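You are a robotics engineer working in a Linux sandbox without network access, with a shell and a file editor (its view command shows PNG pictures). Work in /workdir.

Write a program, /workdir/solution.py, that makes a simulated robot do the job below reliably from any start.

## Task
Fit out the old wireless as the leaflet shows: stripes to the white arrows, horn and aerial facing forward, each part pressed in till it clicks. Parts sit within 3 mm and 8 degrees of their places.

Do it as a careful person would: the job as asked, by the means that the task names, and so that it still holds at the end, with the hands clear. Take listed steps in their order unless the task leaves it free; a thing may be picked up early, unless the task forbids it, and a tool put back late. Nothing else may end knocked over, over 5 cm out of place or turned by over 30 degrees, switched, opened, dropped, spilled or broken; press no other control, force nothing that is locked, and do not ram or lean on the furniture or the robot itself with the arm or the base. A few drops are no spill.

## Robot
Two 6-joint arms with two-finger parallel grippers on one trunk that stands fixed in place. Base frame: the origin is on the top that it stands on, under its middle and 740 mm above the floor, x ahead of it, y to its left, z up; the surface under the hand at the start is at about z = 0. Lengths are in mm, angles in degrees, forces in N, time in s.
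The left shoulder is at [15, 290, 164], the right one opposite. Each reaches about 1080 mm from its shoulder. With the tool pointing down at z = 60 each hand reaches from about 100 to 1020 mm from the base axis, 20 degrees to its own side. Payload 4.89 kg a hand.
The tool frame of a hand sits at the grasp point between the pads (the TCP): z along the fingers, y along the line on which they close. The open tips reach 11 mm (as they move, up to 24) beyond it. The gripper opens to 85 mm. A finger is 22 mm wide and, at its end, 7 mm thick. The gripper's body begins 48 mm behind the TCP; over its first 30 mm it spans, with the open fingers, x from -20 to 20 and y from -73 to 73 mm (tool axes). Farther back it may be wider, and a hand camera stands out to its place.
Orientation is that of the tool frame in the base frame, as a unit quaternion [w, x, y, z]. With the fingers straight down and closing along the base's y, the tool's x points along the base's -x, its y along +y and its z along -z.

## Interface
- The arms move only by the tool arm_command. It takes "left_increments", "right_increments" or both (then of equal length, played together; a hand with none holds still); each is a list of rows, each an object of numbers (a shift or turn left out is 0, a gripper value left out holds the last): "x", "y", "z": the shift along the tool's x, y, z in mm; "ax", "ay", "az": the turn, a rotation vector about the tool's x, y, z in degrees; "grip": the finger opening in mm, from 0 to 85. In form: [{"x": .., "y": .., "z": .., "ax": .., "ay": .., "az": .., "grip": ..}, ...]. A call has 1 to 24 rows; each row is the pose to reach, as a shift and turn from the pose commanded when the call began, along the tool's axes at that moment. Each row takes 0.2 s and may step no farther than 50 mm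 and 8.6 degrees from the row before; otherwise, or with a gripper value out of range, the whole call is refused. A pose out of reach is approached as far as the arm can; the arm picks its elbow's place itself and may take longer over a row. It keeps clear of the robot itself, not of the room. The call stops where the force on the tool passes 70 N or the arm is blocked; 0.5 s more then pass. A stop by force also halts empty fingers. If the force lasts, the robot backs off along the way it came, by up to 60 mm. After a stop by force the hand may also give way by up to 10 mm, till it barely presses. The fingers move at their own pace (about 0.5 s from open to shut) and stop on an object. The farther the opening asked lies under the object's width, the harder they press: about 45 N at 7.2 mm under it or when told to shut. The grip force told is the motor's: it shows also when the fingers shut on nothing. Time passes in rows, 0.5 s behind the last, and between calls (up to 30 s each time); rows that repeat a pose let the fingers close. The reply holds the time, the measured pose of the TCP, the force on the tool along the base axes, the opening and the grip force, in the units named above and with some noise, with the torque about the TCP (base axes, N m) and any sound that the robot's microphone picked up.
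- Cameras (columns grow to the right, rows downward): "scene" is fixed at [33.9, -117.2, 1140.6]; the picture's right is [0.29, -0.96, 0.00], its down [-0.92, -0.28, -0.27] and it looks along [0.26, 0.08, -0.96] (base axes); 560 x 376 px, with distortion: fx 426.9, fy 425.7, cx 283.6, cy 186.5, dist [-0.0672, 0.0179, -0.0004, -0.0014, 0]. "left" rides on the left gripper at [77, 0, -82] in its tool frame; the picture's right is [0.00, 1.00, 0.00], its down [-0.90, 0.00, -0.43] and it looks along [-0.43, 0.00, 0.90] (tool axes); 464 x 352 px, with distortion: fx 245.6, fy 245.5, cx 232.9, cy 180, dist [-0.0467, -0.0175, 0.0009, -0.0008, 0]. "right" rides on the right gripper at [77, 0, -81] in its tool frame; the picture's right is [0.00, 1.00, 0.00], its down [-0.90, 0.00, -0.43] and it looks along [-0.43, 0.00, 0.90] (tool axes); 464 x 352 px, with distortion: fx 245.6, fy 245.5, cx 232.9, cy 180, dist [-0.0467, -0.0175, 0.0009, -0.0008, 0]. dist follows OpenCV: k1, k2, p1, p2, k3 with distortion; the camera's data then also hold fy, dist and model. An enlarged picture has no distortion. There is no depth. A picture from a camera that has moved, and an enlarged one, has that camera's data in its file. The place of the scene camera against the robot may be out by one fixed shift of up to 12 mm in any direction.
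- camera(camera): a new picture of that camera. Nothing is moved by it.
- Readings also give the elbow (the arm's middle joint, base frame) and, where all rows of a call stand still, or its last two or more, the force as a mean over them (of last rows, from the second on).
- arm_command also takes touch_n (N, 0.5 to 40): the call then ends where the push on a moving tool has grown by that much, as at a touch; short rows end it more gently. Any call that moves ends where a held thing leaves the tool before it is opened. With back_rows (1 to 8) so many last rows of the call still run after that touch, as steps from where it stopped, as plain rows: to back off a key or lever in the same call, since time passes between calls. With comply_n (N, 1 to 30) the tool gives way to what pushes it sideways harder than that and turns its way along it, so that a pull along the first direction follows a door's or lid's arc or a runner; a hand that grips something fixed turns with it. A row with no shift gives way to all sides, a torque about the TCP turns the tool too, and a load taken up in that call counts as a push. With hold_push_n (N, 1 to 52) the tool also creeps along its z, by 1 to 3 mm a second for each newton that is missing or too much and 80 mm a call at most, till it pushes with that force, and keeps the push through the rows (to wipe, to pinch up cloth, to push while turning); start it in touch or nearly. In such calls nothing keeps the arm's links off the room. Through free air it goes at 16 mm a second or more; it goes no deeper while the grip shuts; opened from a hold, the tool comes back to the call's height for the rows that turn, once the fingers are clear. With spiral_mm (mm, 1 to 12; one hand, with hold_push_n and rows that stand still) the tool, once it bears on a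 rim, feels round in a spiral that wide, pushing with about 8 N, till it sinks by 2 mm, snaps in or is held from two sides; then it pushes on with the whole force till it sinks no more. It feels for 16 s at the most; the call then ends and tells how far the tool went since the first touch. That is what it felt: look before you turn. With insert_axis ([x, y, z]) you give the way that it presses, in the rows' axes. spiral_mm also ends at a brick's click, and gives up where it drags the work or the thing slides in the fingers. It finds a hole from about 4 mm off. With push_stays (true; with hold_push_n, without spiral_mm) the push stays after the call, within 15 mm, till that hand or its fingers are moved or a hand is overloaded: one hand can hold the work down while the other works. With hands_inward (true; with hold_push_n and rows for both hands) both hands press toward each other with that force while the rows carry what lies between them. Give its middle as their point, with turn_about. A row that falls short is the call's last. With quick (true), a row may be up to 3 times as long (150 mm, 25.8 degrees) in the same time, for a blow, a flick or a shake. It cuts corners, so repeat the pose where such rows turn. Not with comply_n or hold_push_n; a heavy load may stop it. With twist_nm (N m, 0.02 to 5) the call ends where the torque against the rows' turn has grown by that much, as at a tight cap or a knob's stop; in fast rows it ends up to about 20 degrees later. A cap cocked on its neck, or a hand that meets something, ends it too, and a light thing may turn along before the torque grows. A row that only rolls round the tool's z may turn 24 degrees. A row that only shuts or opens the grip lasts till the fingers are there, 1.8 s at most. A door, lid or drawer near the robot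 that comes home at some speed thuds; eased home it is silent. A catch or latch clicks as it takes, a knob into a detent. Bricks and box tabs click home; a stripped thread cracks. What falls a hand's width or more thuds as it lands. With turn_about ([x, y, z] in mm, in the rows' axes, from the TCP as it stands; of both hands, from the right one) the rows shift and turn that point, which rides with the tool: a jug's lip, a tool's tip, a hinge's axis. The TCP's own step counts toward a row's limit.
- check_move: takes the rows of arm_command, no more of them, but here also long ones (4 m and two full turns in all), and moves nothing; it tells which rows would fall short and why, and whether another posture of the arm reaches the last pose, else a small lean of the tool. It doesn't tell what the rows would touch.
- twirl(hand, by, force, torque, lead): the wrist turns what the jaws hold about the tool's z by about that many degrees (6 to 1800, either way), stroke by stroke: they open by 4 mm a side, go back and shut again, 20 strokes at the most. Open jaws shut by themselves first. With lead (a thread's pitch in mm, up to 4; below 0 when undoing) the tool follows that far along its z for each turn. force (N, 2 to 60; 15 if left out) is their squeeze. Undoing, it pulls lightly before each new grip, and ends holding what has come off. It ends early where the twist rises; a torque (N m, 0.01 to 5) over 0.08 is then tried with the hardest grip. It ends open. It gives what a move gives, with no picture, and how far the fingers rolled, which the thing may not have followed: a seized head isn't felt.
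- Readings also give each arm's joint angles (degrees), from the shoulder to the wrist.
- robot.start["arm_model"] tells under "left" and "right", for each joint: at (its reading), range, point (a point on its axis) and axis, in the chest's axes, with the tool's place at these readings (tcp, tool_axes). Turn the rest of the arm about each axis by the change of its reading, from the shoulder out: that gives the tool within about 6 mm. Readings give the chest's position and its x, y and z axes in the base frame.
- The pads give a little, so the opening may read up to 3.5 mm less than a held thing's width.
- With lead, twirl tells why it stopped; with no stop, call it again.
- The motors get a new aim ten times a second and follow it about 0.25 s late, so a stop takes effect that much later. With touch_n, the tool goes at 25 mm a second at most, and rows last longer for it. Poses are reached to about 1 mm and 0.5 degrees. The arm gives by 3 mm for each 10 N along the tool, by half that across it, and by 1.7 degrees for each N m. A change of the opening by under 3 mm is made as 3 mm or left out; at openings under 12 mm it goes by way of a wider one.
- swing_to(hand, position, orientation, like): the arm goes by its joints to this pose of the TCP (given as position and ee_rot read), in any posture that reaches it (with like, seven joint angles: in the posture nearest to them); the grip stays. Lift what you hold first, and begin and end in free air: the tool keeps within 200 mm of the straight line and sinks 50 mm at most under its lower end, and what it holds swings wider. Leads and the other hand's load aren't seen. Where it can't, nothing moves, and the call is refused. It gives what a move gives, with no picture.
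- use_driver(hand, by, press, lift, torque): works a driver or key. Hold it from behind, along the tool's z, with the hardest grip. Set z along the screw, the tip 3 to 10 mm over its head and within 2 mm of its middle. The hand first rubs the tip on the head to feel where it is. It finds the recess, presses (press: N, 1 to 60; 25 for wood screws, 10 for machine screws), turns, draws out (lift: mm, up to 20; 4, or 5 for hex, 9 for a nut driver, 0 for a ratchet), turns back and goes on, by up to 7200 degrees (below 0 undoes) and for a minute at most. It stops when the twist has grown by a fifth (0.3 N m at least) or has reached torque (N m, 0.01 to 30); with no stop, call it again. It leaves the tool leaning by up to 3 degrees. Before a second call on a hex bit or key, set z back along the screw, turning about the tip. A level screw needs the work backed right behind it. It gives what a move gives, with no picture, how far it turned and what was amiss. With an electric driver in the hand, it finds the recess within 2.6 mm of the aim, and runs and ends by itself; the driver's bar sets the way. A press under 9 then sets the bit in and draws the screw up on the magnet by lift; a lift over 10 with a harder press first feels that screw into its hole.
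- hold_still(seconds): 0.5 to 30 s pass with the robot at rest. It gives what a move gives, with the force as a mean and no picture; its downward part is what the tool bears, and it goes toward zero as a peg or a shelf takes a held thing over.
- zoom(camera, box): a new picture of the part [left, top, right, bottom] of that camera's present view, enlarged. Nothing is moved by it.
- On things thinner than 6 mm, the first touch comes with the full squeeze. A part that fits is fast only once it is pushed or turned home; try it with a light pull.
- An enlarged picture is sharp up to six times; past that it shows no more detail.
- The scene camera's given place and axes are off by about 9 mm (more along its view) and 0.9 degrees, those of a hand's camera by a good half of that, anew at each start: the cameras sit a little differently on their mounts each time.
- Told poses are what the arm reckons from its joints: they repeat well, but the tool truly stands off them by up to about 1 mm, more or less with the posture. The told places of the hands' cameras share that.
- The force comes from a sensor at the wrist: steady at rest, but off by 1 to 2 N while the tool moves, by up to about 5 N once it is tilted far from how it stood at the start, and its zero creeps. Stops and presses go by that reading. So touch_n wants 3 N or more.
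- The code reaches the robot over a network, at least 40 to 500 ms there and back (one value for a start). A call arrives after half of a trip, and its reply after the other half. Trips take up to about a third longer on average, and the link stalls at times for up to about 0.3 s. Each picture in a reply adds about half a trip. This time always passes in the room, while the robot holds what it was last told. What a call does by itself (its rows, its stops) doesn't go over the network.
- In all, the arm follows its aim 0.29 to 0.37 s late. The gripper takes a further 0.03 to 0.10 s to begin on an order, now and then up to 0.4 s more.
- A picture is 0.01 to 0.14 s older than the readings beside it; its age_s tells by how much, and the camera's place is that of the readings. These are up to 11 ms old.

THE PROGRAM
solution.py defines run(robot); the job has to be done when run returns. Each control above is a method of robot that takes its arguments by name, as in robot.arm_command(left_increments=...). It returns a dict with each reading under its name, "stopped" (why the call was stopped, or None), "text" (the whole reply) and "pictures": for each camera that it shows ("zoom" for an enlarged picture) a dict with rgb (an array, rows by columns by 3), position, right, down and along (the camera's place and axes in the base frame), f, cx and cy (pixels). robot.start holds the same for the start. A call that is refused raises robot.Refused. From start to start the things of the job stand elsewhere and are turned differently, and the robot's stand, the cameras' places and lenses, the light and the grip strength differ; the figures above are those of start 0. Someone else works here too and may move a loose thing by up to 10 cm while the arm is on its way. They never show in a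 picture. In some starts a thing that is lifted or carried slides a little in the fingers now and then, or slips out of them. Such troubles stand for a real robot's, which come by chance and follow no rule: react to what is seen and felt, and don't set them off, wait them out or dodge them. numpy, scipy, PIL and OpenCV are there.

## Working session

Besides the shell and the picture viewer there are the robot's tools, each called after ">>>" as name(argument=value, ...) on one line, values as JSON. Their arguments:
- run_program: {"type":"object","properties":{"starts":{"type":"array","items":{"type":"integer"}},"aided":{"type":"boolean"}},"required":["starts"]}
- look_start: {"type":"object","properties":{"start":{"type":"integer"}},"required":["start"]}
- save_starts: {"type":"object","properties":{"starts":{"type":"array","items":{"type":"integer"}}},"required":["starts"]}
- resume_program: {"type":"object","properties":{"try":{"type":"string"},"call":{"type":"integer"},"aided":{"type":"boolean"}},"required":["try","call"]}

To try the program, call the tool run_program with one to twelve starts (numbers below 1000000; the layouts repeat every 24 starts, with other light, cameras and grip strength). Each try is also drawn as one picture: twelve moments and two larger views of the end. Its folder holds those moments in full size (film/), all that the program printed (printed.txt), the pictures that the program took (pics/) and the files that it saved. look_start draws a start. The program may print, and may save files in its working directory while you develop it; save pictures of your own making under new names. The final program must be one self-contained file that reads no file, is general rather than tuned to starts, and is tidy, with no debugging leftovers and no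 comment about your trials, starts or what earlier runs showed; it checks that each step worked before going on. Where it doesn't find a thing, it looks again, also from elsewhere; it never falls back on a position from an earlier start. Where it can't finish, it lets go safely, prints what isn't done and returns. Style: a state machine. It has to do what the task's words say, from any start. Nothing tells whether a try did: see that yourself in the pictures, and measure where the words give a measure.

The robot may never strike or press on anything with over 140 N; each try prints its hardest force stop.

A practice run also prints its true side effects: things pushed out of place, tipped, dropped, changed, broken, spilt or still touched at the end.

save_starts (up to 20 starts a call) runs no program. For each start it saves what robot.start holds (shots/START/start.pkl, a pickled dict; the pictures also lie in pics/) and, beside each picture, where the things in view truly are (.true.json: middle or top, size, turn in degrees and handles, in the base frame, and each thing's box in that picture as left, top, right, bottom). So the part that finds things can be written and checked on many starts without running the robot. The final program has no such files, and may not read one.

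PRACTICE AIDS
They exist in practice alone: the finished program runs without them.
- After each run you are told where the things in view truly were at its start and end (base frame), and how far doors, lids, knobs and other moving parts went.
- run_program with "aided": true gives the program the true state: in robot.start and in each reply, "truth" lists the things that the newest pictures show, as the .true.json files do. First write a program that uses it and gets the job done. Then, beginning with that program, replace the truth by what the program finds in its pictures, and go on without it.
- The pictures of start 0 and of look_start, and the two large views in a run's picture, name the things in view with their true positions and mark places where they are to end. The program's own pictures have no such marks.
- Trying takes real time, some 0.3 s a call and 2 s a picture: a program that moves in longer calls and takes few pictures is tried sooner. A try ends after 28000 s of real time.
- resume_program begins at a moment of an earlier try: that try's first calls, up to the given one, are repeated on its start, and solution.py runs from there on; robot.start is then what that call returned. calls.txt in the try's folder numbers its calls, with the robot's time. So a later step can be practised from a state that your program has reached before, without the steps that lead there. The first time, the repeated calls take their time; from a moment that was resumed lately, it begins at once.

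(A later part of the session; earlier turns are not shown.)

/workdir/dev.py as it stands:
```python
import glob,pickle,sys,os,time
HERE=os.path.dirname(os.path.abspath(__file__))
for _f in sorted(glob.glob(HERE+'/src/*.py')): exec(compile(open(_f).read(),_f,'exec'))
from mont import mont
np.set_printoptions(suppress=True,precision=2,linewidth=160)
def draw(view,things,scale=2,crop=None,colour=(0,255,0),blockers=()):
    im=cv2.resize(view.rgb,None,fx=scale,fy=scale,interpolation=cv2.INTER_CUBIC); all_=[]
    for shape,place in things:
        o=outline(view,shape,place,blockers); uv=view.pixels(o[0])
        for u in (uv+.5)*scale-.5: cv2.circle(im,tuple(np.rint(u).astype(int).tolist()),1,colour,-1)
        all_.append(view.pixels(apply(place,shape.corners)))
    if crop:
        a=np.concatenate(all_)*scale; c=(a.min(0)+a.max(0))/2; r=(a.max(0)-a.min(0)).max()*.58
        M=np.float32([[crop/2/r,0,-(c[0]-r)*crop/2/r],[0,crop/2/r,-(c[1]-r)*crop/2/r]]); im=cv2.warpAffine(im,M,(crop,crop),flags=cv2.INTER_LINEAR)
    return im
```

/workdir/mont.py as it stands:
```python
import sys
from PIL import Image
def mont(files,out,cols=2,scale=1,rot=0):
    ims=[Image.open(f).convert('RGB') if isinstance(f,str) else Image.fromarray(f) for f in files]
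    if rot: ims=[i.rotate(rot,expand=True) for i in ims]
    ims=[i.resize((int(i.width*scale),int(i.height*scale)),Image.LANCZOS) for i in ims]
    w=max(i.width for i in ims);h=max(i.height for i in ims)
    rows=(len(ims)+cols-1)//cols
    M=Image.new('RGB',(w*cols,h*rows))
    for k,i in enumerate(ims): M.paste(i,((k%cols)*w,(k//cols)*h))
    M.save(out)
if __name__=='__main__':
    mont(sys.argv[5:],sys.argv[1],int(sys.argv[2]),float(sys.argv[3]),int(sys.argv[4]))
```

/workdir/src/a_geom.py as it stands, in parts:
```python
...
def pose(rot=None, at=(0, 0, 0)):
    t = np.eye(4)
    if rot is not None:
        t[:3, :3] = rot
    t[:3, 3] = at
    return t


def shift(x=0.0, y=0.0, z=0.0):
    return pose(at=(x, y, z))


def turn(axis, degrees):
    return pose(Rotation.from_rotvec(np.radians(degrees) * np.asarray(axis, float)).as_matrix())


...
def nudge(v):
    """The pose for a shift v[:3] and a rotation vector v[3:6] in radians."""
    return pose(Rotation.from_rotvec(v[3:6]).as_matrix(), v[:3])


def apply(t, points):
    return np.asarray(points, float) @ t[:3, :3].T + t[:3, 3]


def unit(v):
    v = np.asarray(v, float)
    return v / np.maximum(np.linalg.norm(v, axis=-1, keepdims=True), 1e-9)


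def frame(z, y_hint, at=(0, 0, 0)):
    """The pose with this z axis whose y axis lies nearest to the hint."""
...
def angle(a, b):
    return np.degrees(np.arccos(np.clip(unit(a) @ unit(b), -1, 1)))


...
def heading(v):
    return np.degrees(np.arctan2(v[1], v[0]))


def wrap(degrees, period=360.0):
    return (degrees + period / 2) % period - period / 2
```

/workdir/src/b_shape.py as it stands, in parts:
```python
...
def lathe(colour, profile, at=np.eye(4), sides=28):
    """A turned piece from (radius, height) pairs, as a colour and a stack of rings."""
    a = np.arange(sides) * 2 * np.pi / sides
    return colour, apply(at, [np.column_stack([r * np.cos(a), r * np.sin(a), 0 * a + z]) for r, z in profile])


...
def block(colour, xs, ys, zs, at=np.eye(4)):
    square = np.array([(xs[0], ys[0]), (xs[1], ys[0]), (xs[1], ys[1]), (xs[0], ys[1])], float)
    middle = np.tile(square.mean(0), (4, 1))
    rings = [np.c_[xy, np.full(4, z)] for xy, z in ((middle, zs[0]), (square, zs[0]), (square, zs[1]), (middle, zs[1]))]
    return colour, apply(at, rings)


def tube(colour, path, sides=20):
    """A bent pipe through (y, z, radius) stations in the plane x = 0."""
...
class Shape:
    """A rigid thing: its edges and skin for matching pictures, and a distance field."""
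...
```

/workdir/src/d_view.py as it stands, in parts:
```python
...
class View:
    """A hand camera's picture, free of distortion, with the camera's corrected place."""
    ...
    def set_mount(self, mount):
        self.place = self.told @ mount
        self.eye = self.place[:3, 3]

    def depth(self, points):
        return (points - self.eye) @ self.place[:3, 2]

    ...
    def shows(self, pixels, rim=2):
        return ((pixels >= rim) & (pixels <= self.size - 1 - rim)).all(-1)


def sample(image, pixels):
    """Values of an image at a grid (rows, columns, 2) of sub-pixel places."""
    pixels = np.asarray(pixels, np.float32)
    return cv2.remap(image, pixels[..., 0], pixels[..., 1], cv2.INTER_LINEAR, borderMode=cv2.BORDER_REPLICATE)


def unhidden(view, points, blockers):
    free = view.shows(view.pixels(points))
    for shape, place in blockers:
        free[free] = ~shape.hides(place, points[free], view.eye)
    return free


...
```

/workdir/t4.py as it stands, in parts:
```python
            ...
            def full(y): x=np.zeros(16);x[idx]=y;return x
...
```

View /workdir/v/a.png

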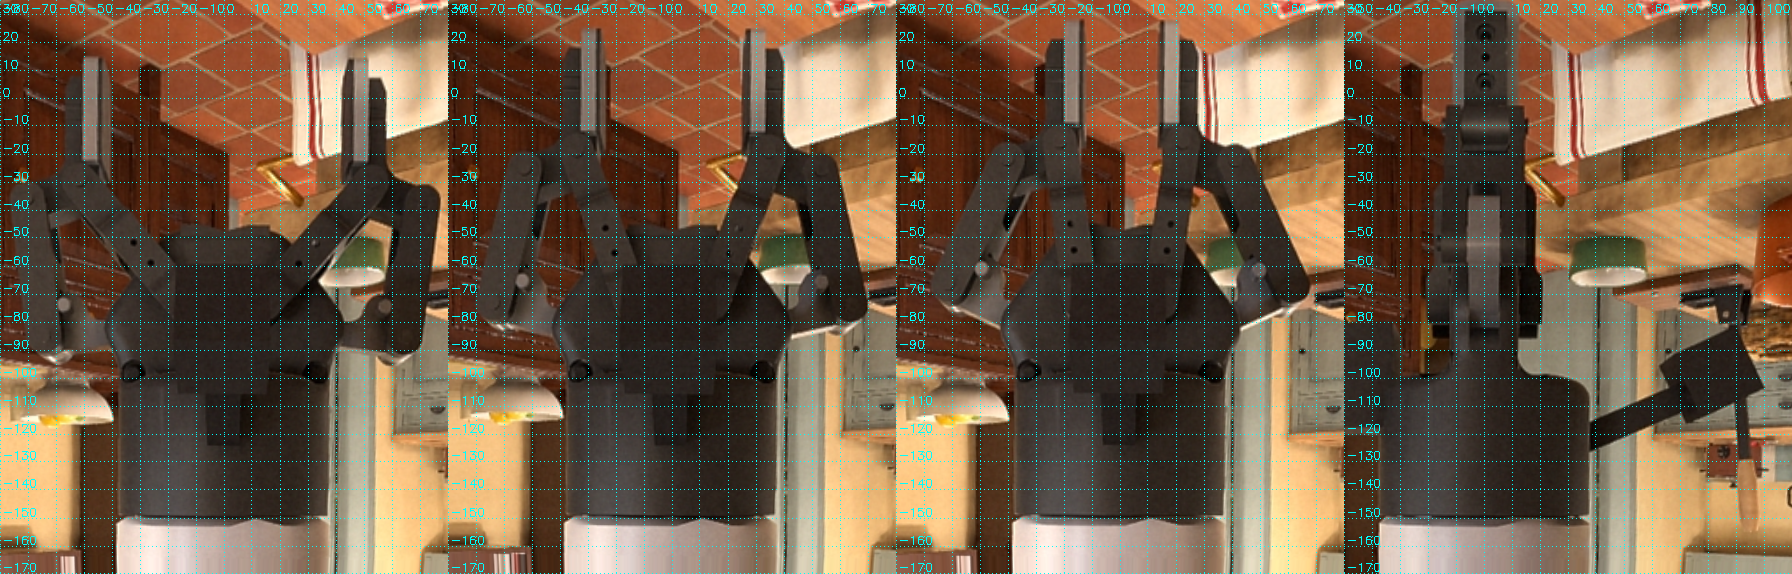

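View /workdir/v/b.png

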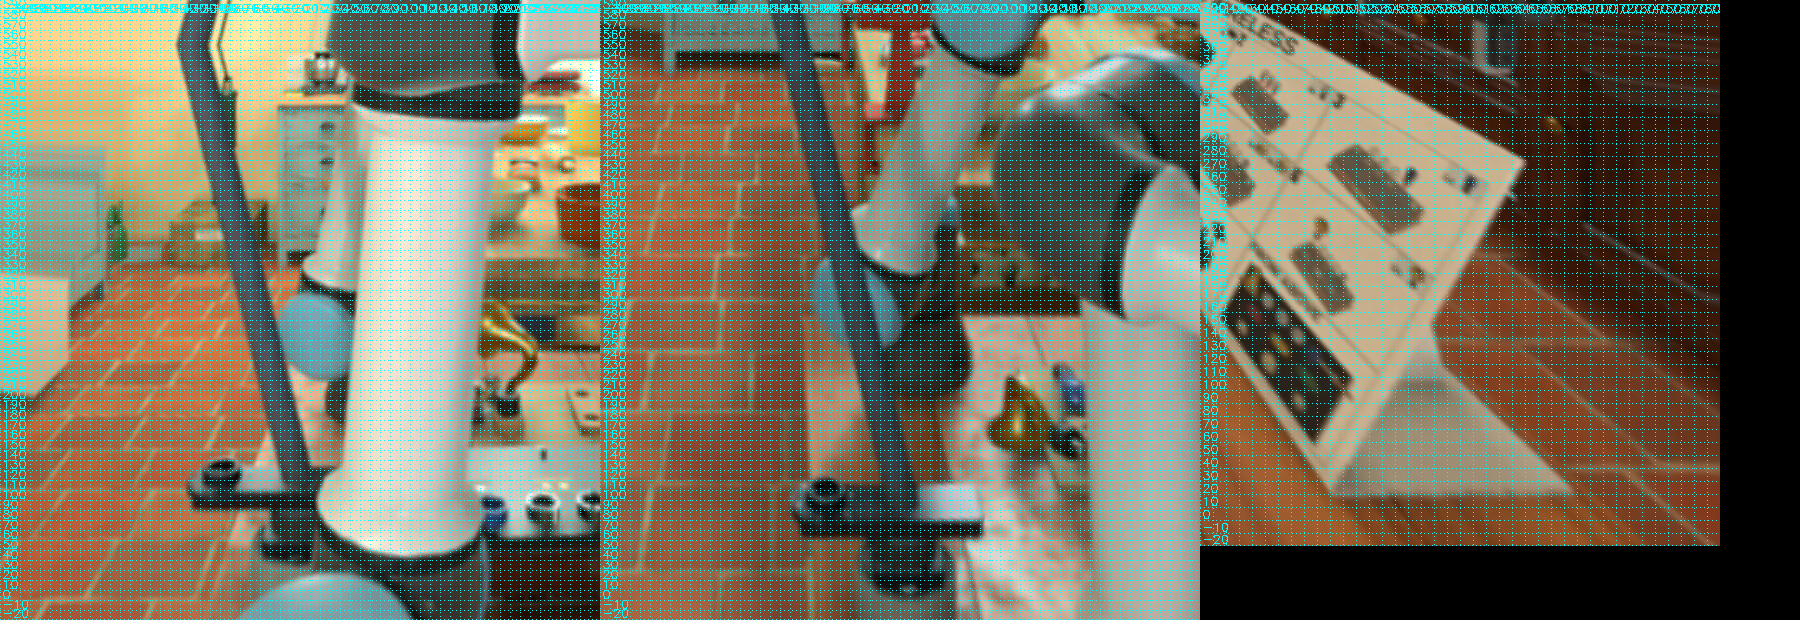

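```bash
cd /workdir
cat > src/c_models.py <<'E'


# ---------------------------------------------------------------- the things of the job
# A part's frame has its origin at the foot, z up as it is fitted and its front (the stripe) toward -y.
# The set's frame lies in its top, x along it and the front toward -y.

COLOURS = ["other", "brown", "blue", "red", "yellow", "green", "brass", "black", "cream", "white", "steel", "wood", "board", "table"]
SET_TOP = 72.0
VALVE_PINS = ((0, 8.2), (0, -6.2), (7.4, -0.4), (-7.4, -0.4))


def valve_shape(bulb):
    return Shape([lathe("brown", [(0, 11), (12.2, 11), (13, 12), (13, 37), (11.9, 37.01)]),
                  lathe(bulb, [(11.9, 37), (14.3, 49), (16.8, 61), (17.4, 70), (15.5, 80), (10, 87.5), (2.5, 90.5), (1.3, 95), (0, 95)])])


def coil_shape(colour, radius):
    ring = lathe(colour, [(12.3, -7.6), (radius, -7.6), (radius, 7.6), (12.3, 7.6), (12.3, -7.6)], shift(z=25 + radius) @ turn(X, 90))
    pins = [rod("steel", 2, 0, 12, shift(x), 10) for x in (-9.5, 9.5)]
    return Shape([ring, block("brown", (-16, 16), (-8, 8), (12, 26)), *pins])


def knob_shape(radius):
    top = 0.8 * radius
    body = lathe("cream", [(0, 0), (radius, 0), (radius, 3), (top + 0.6, 3.5), (top, 22), (0, 22)])
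    return Shape([body, block("red", (-1.3, 1.3), (-top + 0.3, 0), (22, 22.3))])


def horn_shape():
    neck = [(0, 44, 5), (9.5, 62.5, 6.5), (28, 80.5, 8.6), (37.5, 100, 10.2), (34, 116, 11.8), (22, 122.5, 13)]
    bell = [(13.3, 0), (16.9, 15), (22.6, 28), (30.3, 38), (42, 45), (30, 38.01)]
    return Shape([rod("steel", 4, 0, 20, sides=16), lathe("black", [(0, 20), (16, 20), (16, 42.5), (14.5, 44), (0, 44)]),
                  tube("brass", neck), lathe("brass", bell, shift(0, 22, 122.5) @ turn(X, 84.5))])


def aerial_shape():
    return Shape([rod("steel", 4, 0, 20, sides=16), lathe("white", [(0, 20), (11, 20), (11, 48.5), (9.5, 50), (0, 50)]),
                  block("wood", (-4, 4), (-4, 4), (50, 188)), block("wood", (-48, 48), (-4, 4), (136, 144)),
                  block("other", (-32, 32), (-5, 5), (-32, 32), shift(z=140) @ turn(Y, 45))])


def set_shape():
    cups = [lathe("other", [(17, 0), (17, 14), (13.7, 14), (13.7, 0)], shift(x, 58)) for x in (-78, -26, 26, 78)]
    posts = [rod("other", 11, 0, 22, shift(x, 58)) for x in (-137.5, 137.5)]
    spindles = [rod("other", 3, 0, 12, shift(x, -58), 10) for x in (-100, 0, 100)]
    return Shape([block("other", (-162, 162), (-91, 91), (-SET_TOP, 0)),
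                  block("other", (-168, 168), (-97, 97), (-SET_TOP, -60)), *cups, *posts, *spindles], 1.5)


def board_shape(blocks):
    return Shape([block("board", (-115, 115), (-140, 140), (0, 12))]
                 + [block("wood", (x - a, x + a), (y - b, y + b), (12, top)) for x, y, a, b, top in blocks], 1.0)


def set_marks():
    """The flat marks on the set's top: x, y, half length, half width, angle."""
    marks = [(x, 35.25, 3.4, 3.2, 0) for x in (-78, -26, 26, 78)]
    for x, r in ((-100, 20), (0, 26), (100, 20)):
        marks += [(x + r * np.sin(np.radians(a)), r * np.cos(np.radians(a)) - 58, 2.4, 0.7, 90 - a) for a in np.linspace(-135, 135, 11)]
        marks.append((x, -60.65 - r, 3.4, 3.2, 0))
    for x in (-90, 0, 90):
        marks += [(x, y, 21.3, 2.2, 0) for y in (-11.5, 11.5)] + [(x + side, 0, 4.2, 4.2, 0) for side in (-9.5, 9.5)]
    return np.array(marks, float)


MARKS = set_marks()
E
cat > src/f_set.py <<'E'


# ---------------------------------------------------------------- the set's place and the cameras' mounts

def mark_template(scale, degrees, size):
    image = np.zeros((4 * size, 4 * size), np.uint8)
    centres = apply(turn(Z, degrees), np.c_[MARKS[:, :2], np.zeros(len(MARKS))])
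    for (x, y, _), (_, _, a, b, t) in zip(centres, MARKS):
        box = (2 * size + 4 * scale * x, 2 * size + 4 * scale * y), (8 * scale * a, 8 * scale * b), t + degrees
        cv2.fillConvexPoly(image, np.int32(cv2.boxPoints(box)), 255)
    return cv2.GaussianBlur(cv2.resize(image, (size, size), interpolation=cv2.INTER_AREA).astype(np.float32), (0, 0), 1.2)


def level_grid(low, high, z, step):
    xs, ys = np.meshgrid(np.arange(low[0], high[0], step), np.arange(low[1], high[1], step))
    return np.stack([xs, ys, np.full_like(xs, z, dtype=float)], -1)


def search_set(view):
    """The set's rough place from its bright marks on black, and how well they match."""
    grid = level_grid((-20, -400), (760, 440), SET_TOP, 2.0)
    pixels = view.pixels(grid)
    grey = cv2.GaussianBlur(view.rgb.max(2), (0, 0), max(0.6 * view.f / view.eye[2], 0.3))
    grey = np.where(view.shows(pixels), sample(grey, pixels), 255).astype(np.float32)
    ground = cv2.morphologyEx(grey, cv2.MORPH_OPEN, np.ones((5, 5)))
    dark = cv2.blur((ground < 0.75 * np.percentile(view.rgb.max(2), 70)).astype(np.float32), (9, 9)) > 0.8
    bright = cv2.GaussianBlur((np.clip((grey - ground) / (ground + 20), 0, 1) * dark).astype(np.float32), (0, 0), 1.2) + 0.01

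    def match(scale, degrees):
        scores = cv2.matchTemplate(bright, mark_template(scale / 2, degrees, 160), cv2.TM_CCOEFF_NORMED)
        _, best, _, (u, v) = cv2.minMaxLoc(scores)
        return best, scale, degrees, grid[v + 80, u + 80]

    _, _, rough, _ = max((match(1, a) for a in range(0, 360, 3)), key=lambda m: m[0])
    score, scale, degrees, at = max((match(s, rough + a) for s in np.arange(0.93, 1.08, 0.02) for a in (-2, -1, 0, 1, 2)), key=lambda m: m[0])
    return pose(turn(Z, degrees)[:3, :3], view.eye + (at - view.eye) / scale), score


def spot_marks(view, place, blockers=(), slack=2.0):
    """The marks seen near where they should be: their numbers and their middles in the picture."""
    grey, found = view.rgb.astype(np.float32).mean(2), []
    free = unhidden(view, apply(place, np.c_[MARKS[:, :2], np.full(len(MARKS), 1.0)]), blockers)
    for i in np.flatnonzero(free):
        x, y, a, b, t = MARKS[i]
        patch = apply(turn(Z, t), level_grid((-a - 2, -b - 2), (a + 2.01, b + 2.01), 0, 0.2))
        middle = np.array([x, y, 0])
        for _ in range(4):
            pixels = view.pixels(apply(place, patch + middle))
            values = sample(grey, pixels)
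            rim = np.r_[values[0], values[-1], values[:, 0], values[:, -1]]
            low, high = np.median(rim), np.percentile(values, 97)
            if high - low < 18 or not view.shows(pixels, 1).all():
                break
            weight = np.clip((values - low) / (high - low) - 0.25, 0, 0.5)
            middle = middle + (patch * weight[..., None]).sum((0, 1)) / weight.sum()
        else:
            if np.percentile(np.abs(rim - low), 95) < 0.27 * (high - low) and np.hypot(*(middle[:2] - (x, y))) < slack:
                found.append((i, *view.pixels(apply(place, middle))))
    return np.array(found).reshape(-1, 3)


def mark_errors(view, place, spots):
    """How far, in mm, the spotted marks lie from those of a set at this place."""
    points = apply(place, np.c_[MARKS[spots[:, 0].astype(int), :2], np.zeros(len(spots))])
    return (view.pixels(points) - spots[:, 1:]) * view.depth(points)[:, None] / view.f


def settle_set(views, place, blockers=(), sway=(20, 20, 20, 0.02, 0.02, 0.1), slack=3.0):
    """The set's place that fits the marks in these views, and the marks that agree with it."""
    start, spots = place, []
    for reach in (slack, 2.0, 1.2):
        spots = [spot_marks(view, place, blockers, reach) for view in views]
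        if sum(map(len, spots)) < 3:
            break

        def errors(v):
            return np.concatenate([mark_errors(view, start @ nudge(v), s).ravel() for view, s in zip(views, spots)] + [0.15 * v / sway])

        place = start @ nudge(least_squares(errors, np.zeros(6), loss="soft_l1", f_scale=0.25, x_scale=sway).x)
    return place, [s[np.linalg.norm(mark_errors(view, place, s), axis=1) < 0.8] for view, s in zip(views, spots)]


def solve_mount(sights, place):
    """A camera's mount and the set's place from (view, spots) pairs taken in several postures."""
    def state(v):
        return nudge(v[:6]), shift(v[6], v[7], v[8]) @ place @ nudge(np.r_[0, 0, 0, v[9:12]])

    def errors(v):
        mount, where = state(v)
        for view, _ in sights:
            view.set_mount(mount)
        seen = [mark_errors(view, where, spots).ravel() / np.sqrt(len(spots)) for view, spots in sights]
        level = np.r_[(where[2, 3] - SET_TOP) * 0.5, where[:2, 2] * 150]
        return np.concatenate(seen + [level, v[:3] * 0.02, v[3:6] * 10])

    result = least_squares(errors, np.zeros(12), x_scale=[1, 1, 1, 0.003, 0.003, 0.003] * 2)
    return (*state(result.x), np.sqrt((errors(result.x) ** 2).sum() / len(sights)))


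def flat_set(place):
    return shift(place[0, 3], place[1, 3], SET_TOP) @ turn(Z, heading(place[:3, 0]))
E
cat > src/g_arm.py <<'E'


# ---------------------------------------------------------------- the arms
# Joint vectors hold the six moving joints in degrees; functions take whole stacks of them.

UPPER_ARM, FOREARM, SHOULDER_OUT, WRIST_OUT, WRIST_AHEAD, HAND = 425.0, 392.0, 138.0, 134.0, 100.0, 242.0
CAMERA = frame((-0.43, 0, 0.903), (-0.903, 0, -0.43), (77, 0, -81.5))


def tip_reach(width):
    """How far the finger tips lie beyond the TCP at this opening."""
    return np.sqrt(57.15 ** 2 - (width / 2 - 5.35) ** 2) - 32.6


def hand_balls(width):
    """The gripper as balls (x, y, z, radius) in the tool frame; the first PAD_BALLS are the fingers' ends."""
    y, z = width / 2, tip_reach(width)
    ends = [(x, y + 3.5, z - back, 3.9) for x in (-7.7, 0, 7.7) for back in (3.3, 10, 17, 24, 31)]
    ends += [(0, y + 8, z - back, 6) for back in (12, 21, 30)]
    links = [(x, y + out, z - back, 11) for x in (-6, 6) for out, back in ((8, 44), (23, 49))]
    links += [(0, (y + 25) * (1 - s) + 62 * s, (z - 52) * (1 - s) - 80 * s, 15) for s in (0.35, 0.7, 1)]
    links += [(x, y / 2 + 9, z / 2 - 66, 10) for x in (-10, 10)] + [(0, 14, -66, 19), (0, 24, -86, 23)]
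    body = [(0, 0, -66, 19), (0, 0, -120, 43), (0, 0, -150, 43), (50, 0, -118, 14), (79, 0, -97, 27)]
    ends, links = np.array(ends), np.array(links)
    return np.concatenate([ends, ends * (1, -1, 1, 1), links, links * (1, -1, 1, 1), body])


PAD_BALLS = 36


def place_balls(poses, balls):
    """Balls given in one frame, carried to each of a stack of poses."""
    centres = np.einsum("nij,kj->nki", poses[:, :3, :3], balls[:, :3]) + poses[:, None, :3, 3]
    return np.concatenate([centres, np.broadcast_to(balls[:, 3:], centres.shape[:2] + (1,))], -1)


def ball_gap(a, b):
    """The least gap between stacks of balls (n, k, 4) and (n or 1, m, 4)."""
    p, q = a[..., :3], b[..., :3]
    square = (p * p).sum(-1)[:, :, None] + (q * q).sum(-1)[:, None] - 2 * p @ q.transpose(0, 2, 1)
    return (np.sqrt(np.maximum(square, 0)) - a[:, :, None, 3] - b[:, None, :, 3]).min((1, 2))


class Arm:
    """Kinematics of one arm in its elbow-up, wrist-forward posture."""

    def __init__(self, name, start):
        model = start["arm_model"][name]
        self.side = -1.0 if name == "left" else 1.0
        self.base = np.asarray(start["chest position"], float) + model["point"][0]
        self.range = np.delete(np.array(model["range"], float), 2, 0) + (4, -4)
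        self.range[4] = (24, 156)

    def _plane(self, j1):
        h = self.side * np.radians(j1)
        return np.stack([np.cos(h), np.sin(h), 0 * h], -1), np.stack([-np.sin(h), np.cos(h), 0 * h], -1)

    def _chain(self, q):
        ahead, across = self._plane(q[:, 0])
        j2, j4, j5, j6, j7 = np.radians(q[:, 1:].T)[..., None]
        elbow = self.base + UPPER_ARM * (np.sin(j2) * ahead + np.cos(j2) * Z)
        wrist = elbow + FOREARM * (np.sin(j2 + j4) * ahead + np.cos(j2 + j4) * Z)
        axis = np.cos(j2 + j4 - j5) * ahead - np.sin(j2 + j4 - j5) * Z
        out = self.side * across
        z = np.cos(j6) * out + np.sin(j6) * np.cross(across, axis)
        x = -np.cos(j7) * axis - self.side * np.sin(j7) * np.cross(z, axis)
        return out, elbow, wrist, axis, x, z

    def tools(self, q):
        out, _, wrist, axis, x, z = self._chain(np.atleast_2d(q))
        t = np.tile(np.eye(4), (len(x), 1, 1))
        t[:, :3] = np.stack([x, np.cross(z, x), z, wrist + WRIST_OUT * out + WRIST_AHEAD * axis + HAND * z], -1)
        return t

    def joints(self, tools):
        """Joint vectors for a stack of tool poses, and which of them can be reached."""
        tools = np.reshape(tools, (-1, 4, 4))
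        x, z = tools[:, :3, 0], tools[:, :3, 2]
        centre = tools[:, :3, 3] - HAND * z - self.base
        radius = np.hypot(centre[:, 0], centre[:, 1])
        j1 = wrap(np.degrees(self.side * np.arctan2(centre[:, 1], centre[:, 0]) - np.arcsin(WRIST_OUT / np.maximum(radius, WRIST_OUT))))
        ahead, across = self._plane(j1)
        axis = unit(np.cross(z, across))
        wrist = centre - WRIST_AHEAD * axis
        a, b = (wrist * ahead).sum(1), wrist[:, 2]
        j4 = np.arccos(np.clip((a * a + b * b - UPPER_ARM ** 2 - FOREARM ** 2) / (2 * UPPER_ARM * FOREARM), -1, 1))
        j2 = np.arctan2(a, b) - np.arctan2(FOREARM * np.sin(j4), UPPER_ARM + FOREARM * np.cos(j4))
        j5 = j2 + j4 - np.arctan2(-axis[:, 2], (axis * ahead).sum(1))
        j6 = np.arccos(np.clip(self.side * (z * across).sum(1), -1, 1))
        j7 = np.arctan2(-self.side * (x * np.cross(z, axis)).sum(1), -(x * axis).sum(1))
        q = np.column_stack([j1, *np.degrees([j2, j4, j5, j6, j7])])
        q[:, 3] = wrap(q[:, 3] - 100) + 100
        return q, self.allows(q) & (radius > WRIST_OUT + 35)

    def allows(self, q):
        return ((q >= self.range[:, 0]) & (q <= self.range[:, 1])).all(-1) & (q[..., 2] > 18)

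    def link_balls(self, q):
        """The links as three stacks of balls: shoulder and upper arm, forearm, wrist."""
        out, elbow, wrist, axis, _, z = self._chain(np.atleast_2d(q))
        centre = wrist + WRIST_OUT * out + WRIST_AHEAD * axis
        upper = [(self.base + o * out, 66) for o in (0, 70, SHOULDER_OUT + 10)] + [(elbow + o * out, 64) for o in (10, 80, SHOULDER_OUT + 10)]
        upper += [(self.base + (elbow - self.base) * s + SHOULDER_OUT * out, 54) for s in np.linspace(0.14, 0.86, 7)]
        fore = [(elbow + (wrist - elbow) * s + 7 * out, 46) for s in np.linspace(0.15, 0.88, 7)]
        hand = [(wrist + o * out, 48) for o in (-5, 65, WRIST_OUT)] + [(centre - o * axis, 48) for o in (120, 50, 0)]
        hand += [(centre + o * z, 46) for o in (-22, 45)]
        return [np.stack([np.c_[p, np.full(len(p), r)] for p, r in group], 1) for group in (upper, fore, hand)]

    def column(self):
        return np.array([(*self.base[:2], z, r) for z, r in ((20, 80), (70, 70), (120, 66), (170, 68))], float)
E
cat > t10.py <<'E'
from dev import *
d=pickle.load(open('shots/0/start.pkl','rb')); 
print([k for k in d])
A={h:Arm(h,d) for h in('left','right')}
cal=pickle.load(open('cal1.pkl','rb'))
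for st in(0,2):
  L=pickle.load(open(f'runs/004_start{st}/log.pkl','rb'))
  for p in [p for p in L if p['tag'] in('set','coils','valves')][::3]:
    a=A[p['hand']];q=np.delete(p['joints'],2); print(p['hand'],np.round(gap(a.tools(q)[0],p['tool']),2),a.joints(p['tool'])[0][0]-q)
  for h in A:
    V=[View(p,np.eye(4)) for p in L if p['tag']=='setz' and p['hand']==h]; sights=[]
    for v in V:
        t=time.time();S,sc=search_set(v);t=time.time()-t;S2,sp=settle_set([v],S);print(' ',round(t,1),round(sc,2),S[:3,3],S2[:3,3],len(sp[0]))
        if len(sp[0])>10: sights.append((v,sp[0]))
    M,S,e=solve_mount(sights,flat_set(S2)); print(st,h,M[:3,3],np.degrees(Rotation.from_matrix(M[:3,:3]).as_rotvec()),S[:3,3],heading(S[:,0]),e)
E
python3 t10.py
```

```text
['stopped', 'text', 'time_s', 'left_position', 'left_ee_rot', 'left_wrist_force', 'left_torque', 'left_width', 'left_finger_force', 'left_joint angles', 'left_elbow', 'right_position', 'right_ee_rot', 'right_wrist_force', 'right_torque', 'right_width', 'right_finger_force', 'right_joint angles', 'right_elbow', 'chest position', 'chest axes', 'pictures', 'arm_model']
left [0.45 0.08] [ 0.02  0.    0.04 -0.02  0.02 -0.03]
left [0.26 0.06] [ 0.03 -0.03  0.05  0.03  0.06  0.05]
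left [0.39 0.06] [-0.05  0.   -0.02 -0.06  0.02 -0.02]
left [0.75 0.11] [ 0.02 -0.02 -0.07 -0.01 -0.01  0.08]
right [0.77 0.03] [0.03 0.03 0.06 0.08 0.02 0.02]
right [0.2  0.05] [-0.02  0.01  0.01 -0.01  0.01  0.02]
right [0.08 0.04] [0.08 0.02 0.   0.03 0.03 0.05]
  0.4 0.6 [350.19  70.08  87.6 ] [349.47  68.73  85.85] 52
  0.4 0.53 [352.71  62.69  79.83] [351.44  61.65  82.82] 50
  0.4 0.62 [348.08  79.5   84.84] [348.11  78.03  82.94] 51
  0.4 0.6 [345.09  70.02  79.08] [342.43  68.73  81.28] 46
  0.4 0.53 [361.54  66.91  85.3 ] [359.89  66.81  83.68] 50
0 left [ 1.14  3.48 13.5 ] [0.03 0.12 0.21] [352.75  70.42  72.01] 80.79718876805558 0.21384768196426185
  0.4 0.56 [350.12  73.92  81.51] [349.85  72.95  79.96] 51
  0.4 0.47 [349.61  68.84  74.67] [348.86  67.27  77.83] 47
  0.4 0.59 [352.73  77.37  79.86] [352.21  75.88  78.17] 48
  0.4 0.59 [348.33  73.97  74.41] [346.71  72.92  76.68] 46
  0.4 0.55 [357.74  74.13  80.1 ] [356.27  73.    78.42] 47
0 right [-0.47  1.73  6.93] [-0.05 -0.28 -0.11] [352.03  70.88  72.35] 80.99218460921456 0.2787575761867746
left [0.23 0.12] [ 0.   -0.06  0.03  0.06  0.03  0.09]
left [0.49 0.07] [-0.04 -0.05  0.03  0.02  0.04 -0.05]
left [0.49 0.12] [ 0.08  0.05 -0.   -0.08  0.04  0.11]
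left [0.47 0.11] [-0.09 -0.05 -0.02  0.01 -0.07 -0.07]
right [0.62 0.13] [ 0.03  0.04  0.   -0.07  0.04  0.08]
right [0.26 0.06] [ 0.02  0.03 -0.02  0.02  0.04 -0.02]
right [0.33 0.12] [-0.04  0.06 -0.06 -0.07 -0.1  -0.04]
  0.4 0.58 [324.18  68.17  61.88] [322.68  66.8   59.64] 52
  0.4 0.42 [319.31  73.91  63.62] [317.24  72.91  62.57] 50
  0.4 0.58 [327.54  56.23  63.65] [325.92  55.29  62.64] 52
  0.4 0.66 [329.49  68.15  64.49] [329.34  67.14  64.34] 52
  0.4 0.59 [311.47  66.09  63.4 ] [308.75  64.65  61.94] 47
2 left [ -5.09  -4.48 -12.63] [-0.02  0.07 -1.17] [318.36  62.48  72.14] -87.88589619025817 0.2582306898484502
  0.4 0.59 [318.03  62.01  87.61] [316.09  60.69  84.23] 52
  0.4 0.45 [318.66  56.67  79.87] [317.58  55.32  81.99] 47
  0.4 0.57 [314.81  67.43  79.85] [314.03  68.15  82.02] 49
  0.4 0.68 [311.05  62.02  79.07] [309.79  60.72  80.79] 52
  0.4 0.62 [319.69  70.07  80.08] [319.9   68.94  82.54] 51
2 right [ 2.29  0.83 11.97] [-0.23 -0.07  0.48] [318.2   62.58  72.03] -88.7053257795311 0.24018205108584154
```

```bash
cd /workdir; ls; ls src runs; wc -l src/*.py
```

```text
body.py
cal0.pkl
cal1.pkl
dev.py
horn0.pkl
lib0.py
mont.py
pics
runs
shots
solution.py
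src
start0
t1.py
t10.py
t2.py
t3.py
t4.py
t5.py
t6.py
t7.py
t8.py
t9.py
v
runs:
002_start0
003_start0
004_start0
004_start2
005_start2

src:
a_geom.py
b_shape.py
c_models.py
d_view.py
f_set.py
g_arm.py
   77 src/a_geom.py
  125 src/b_shape.py
   66 src/c_models.py
   69 src/d_view.py
  101 src/f_set.py
  110 src/g_arm.py
  548 total
```

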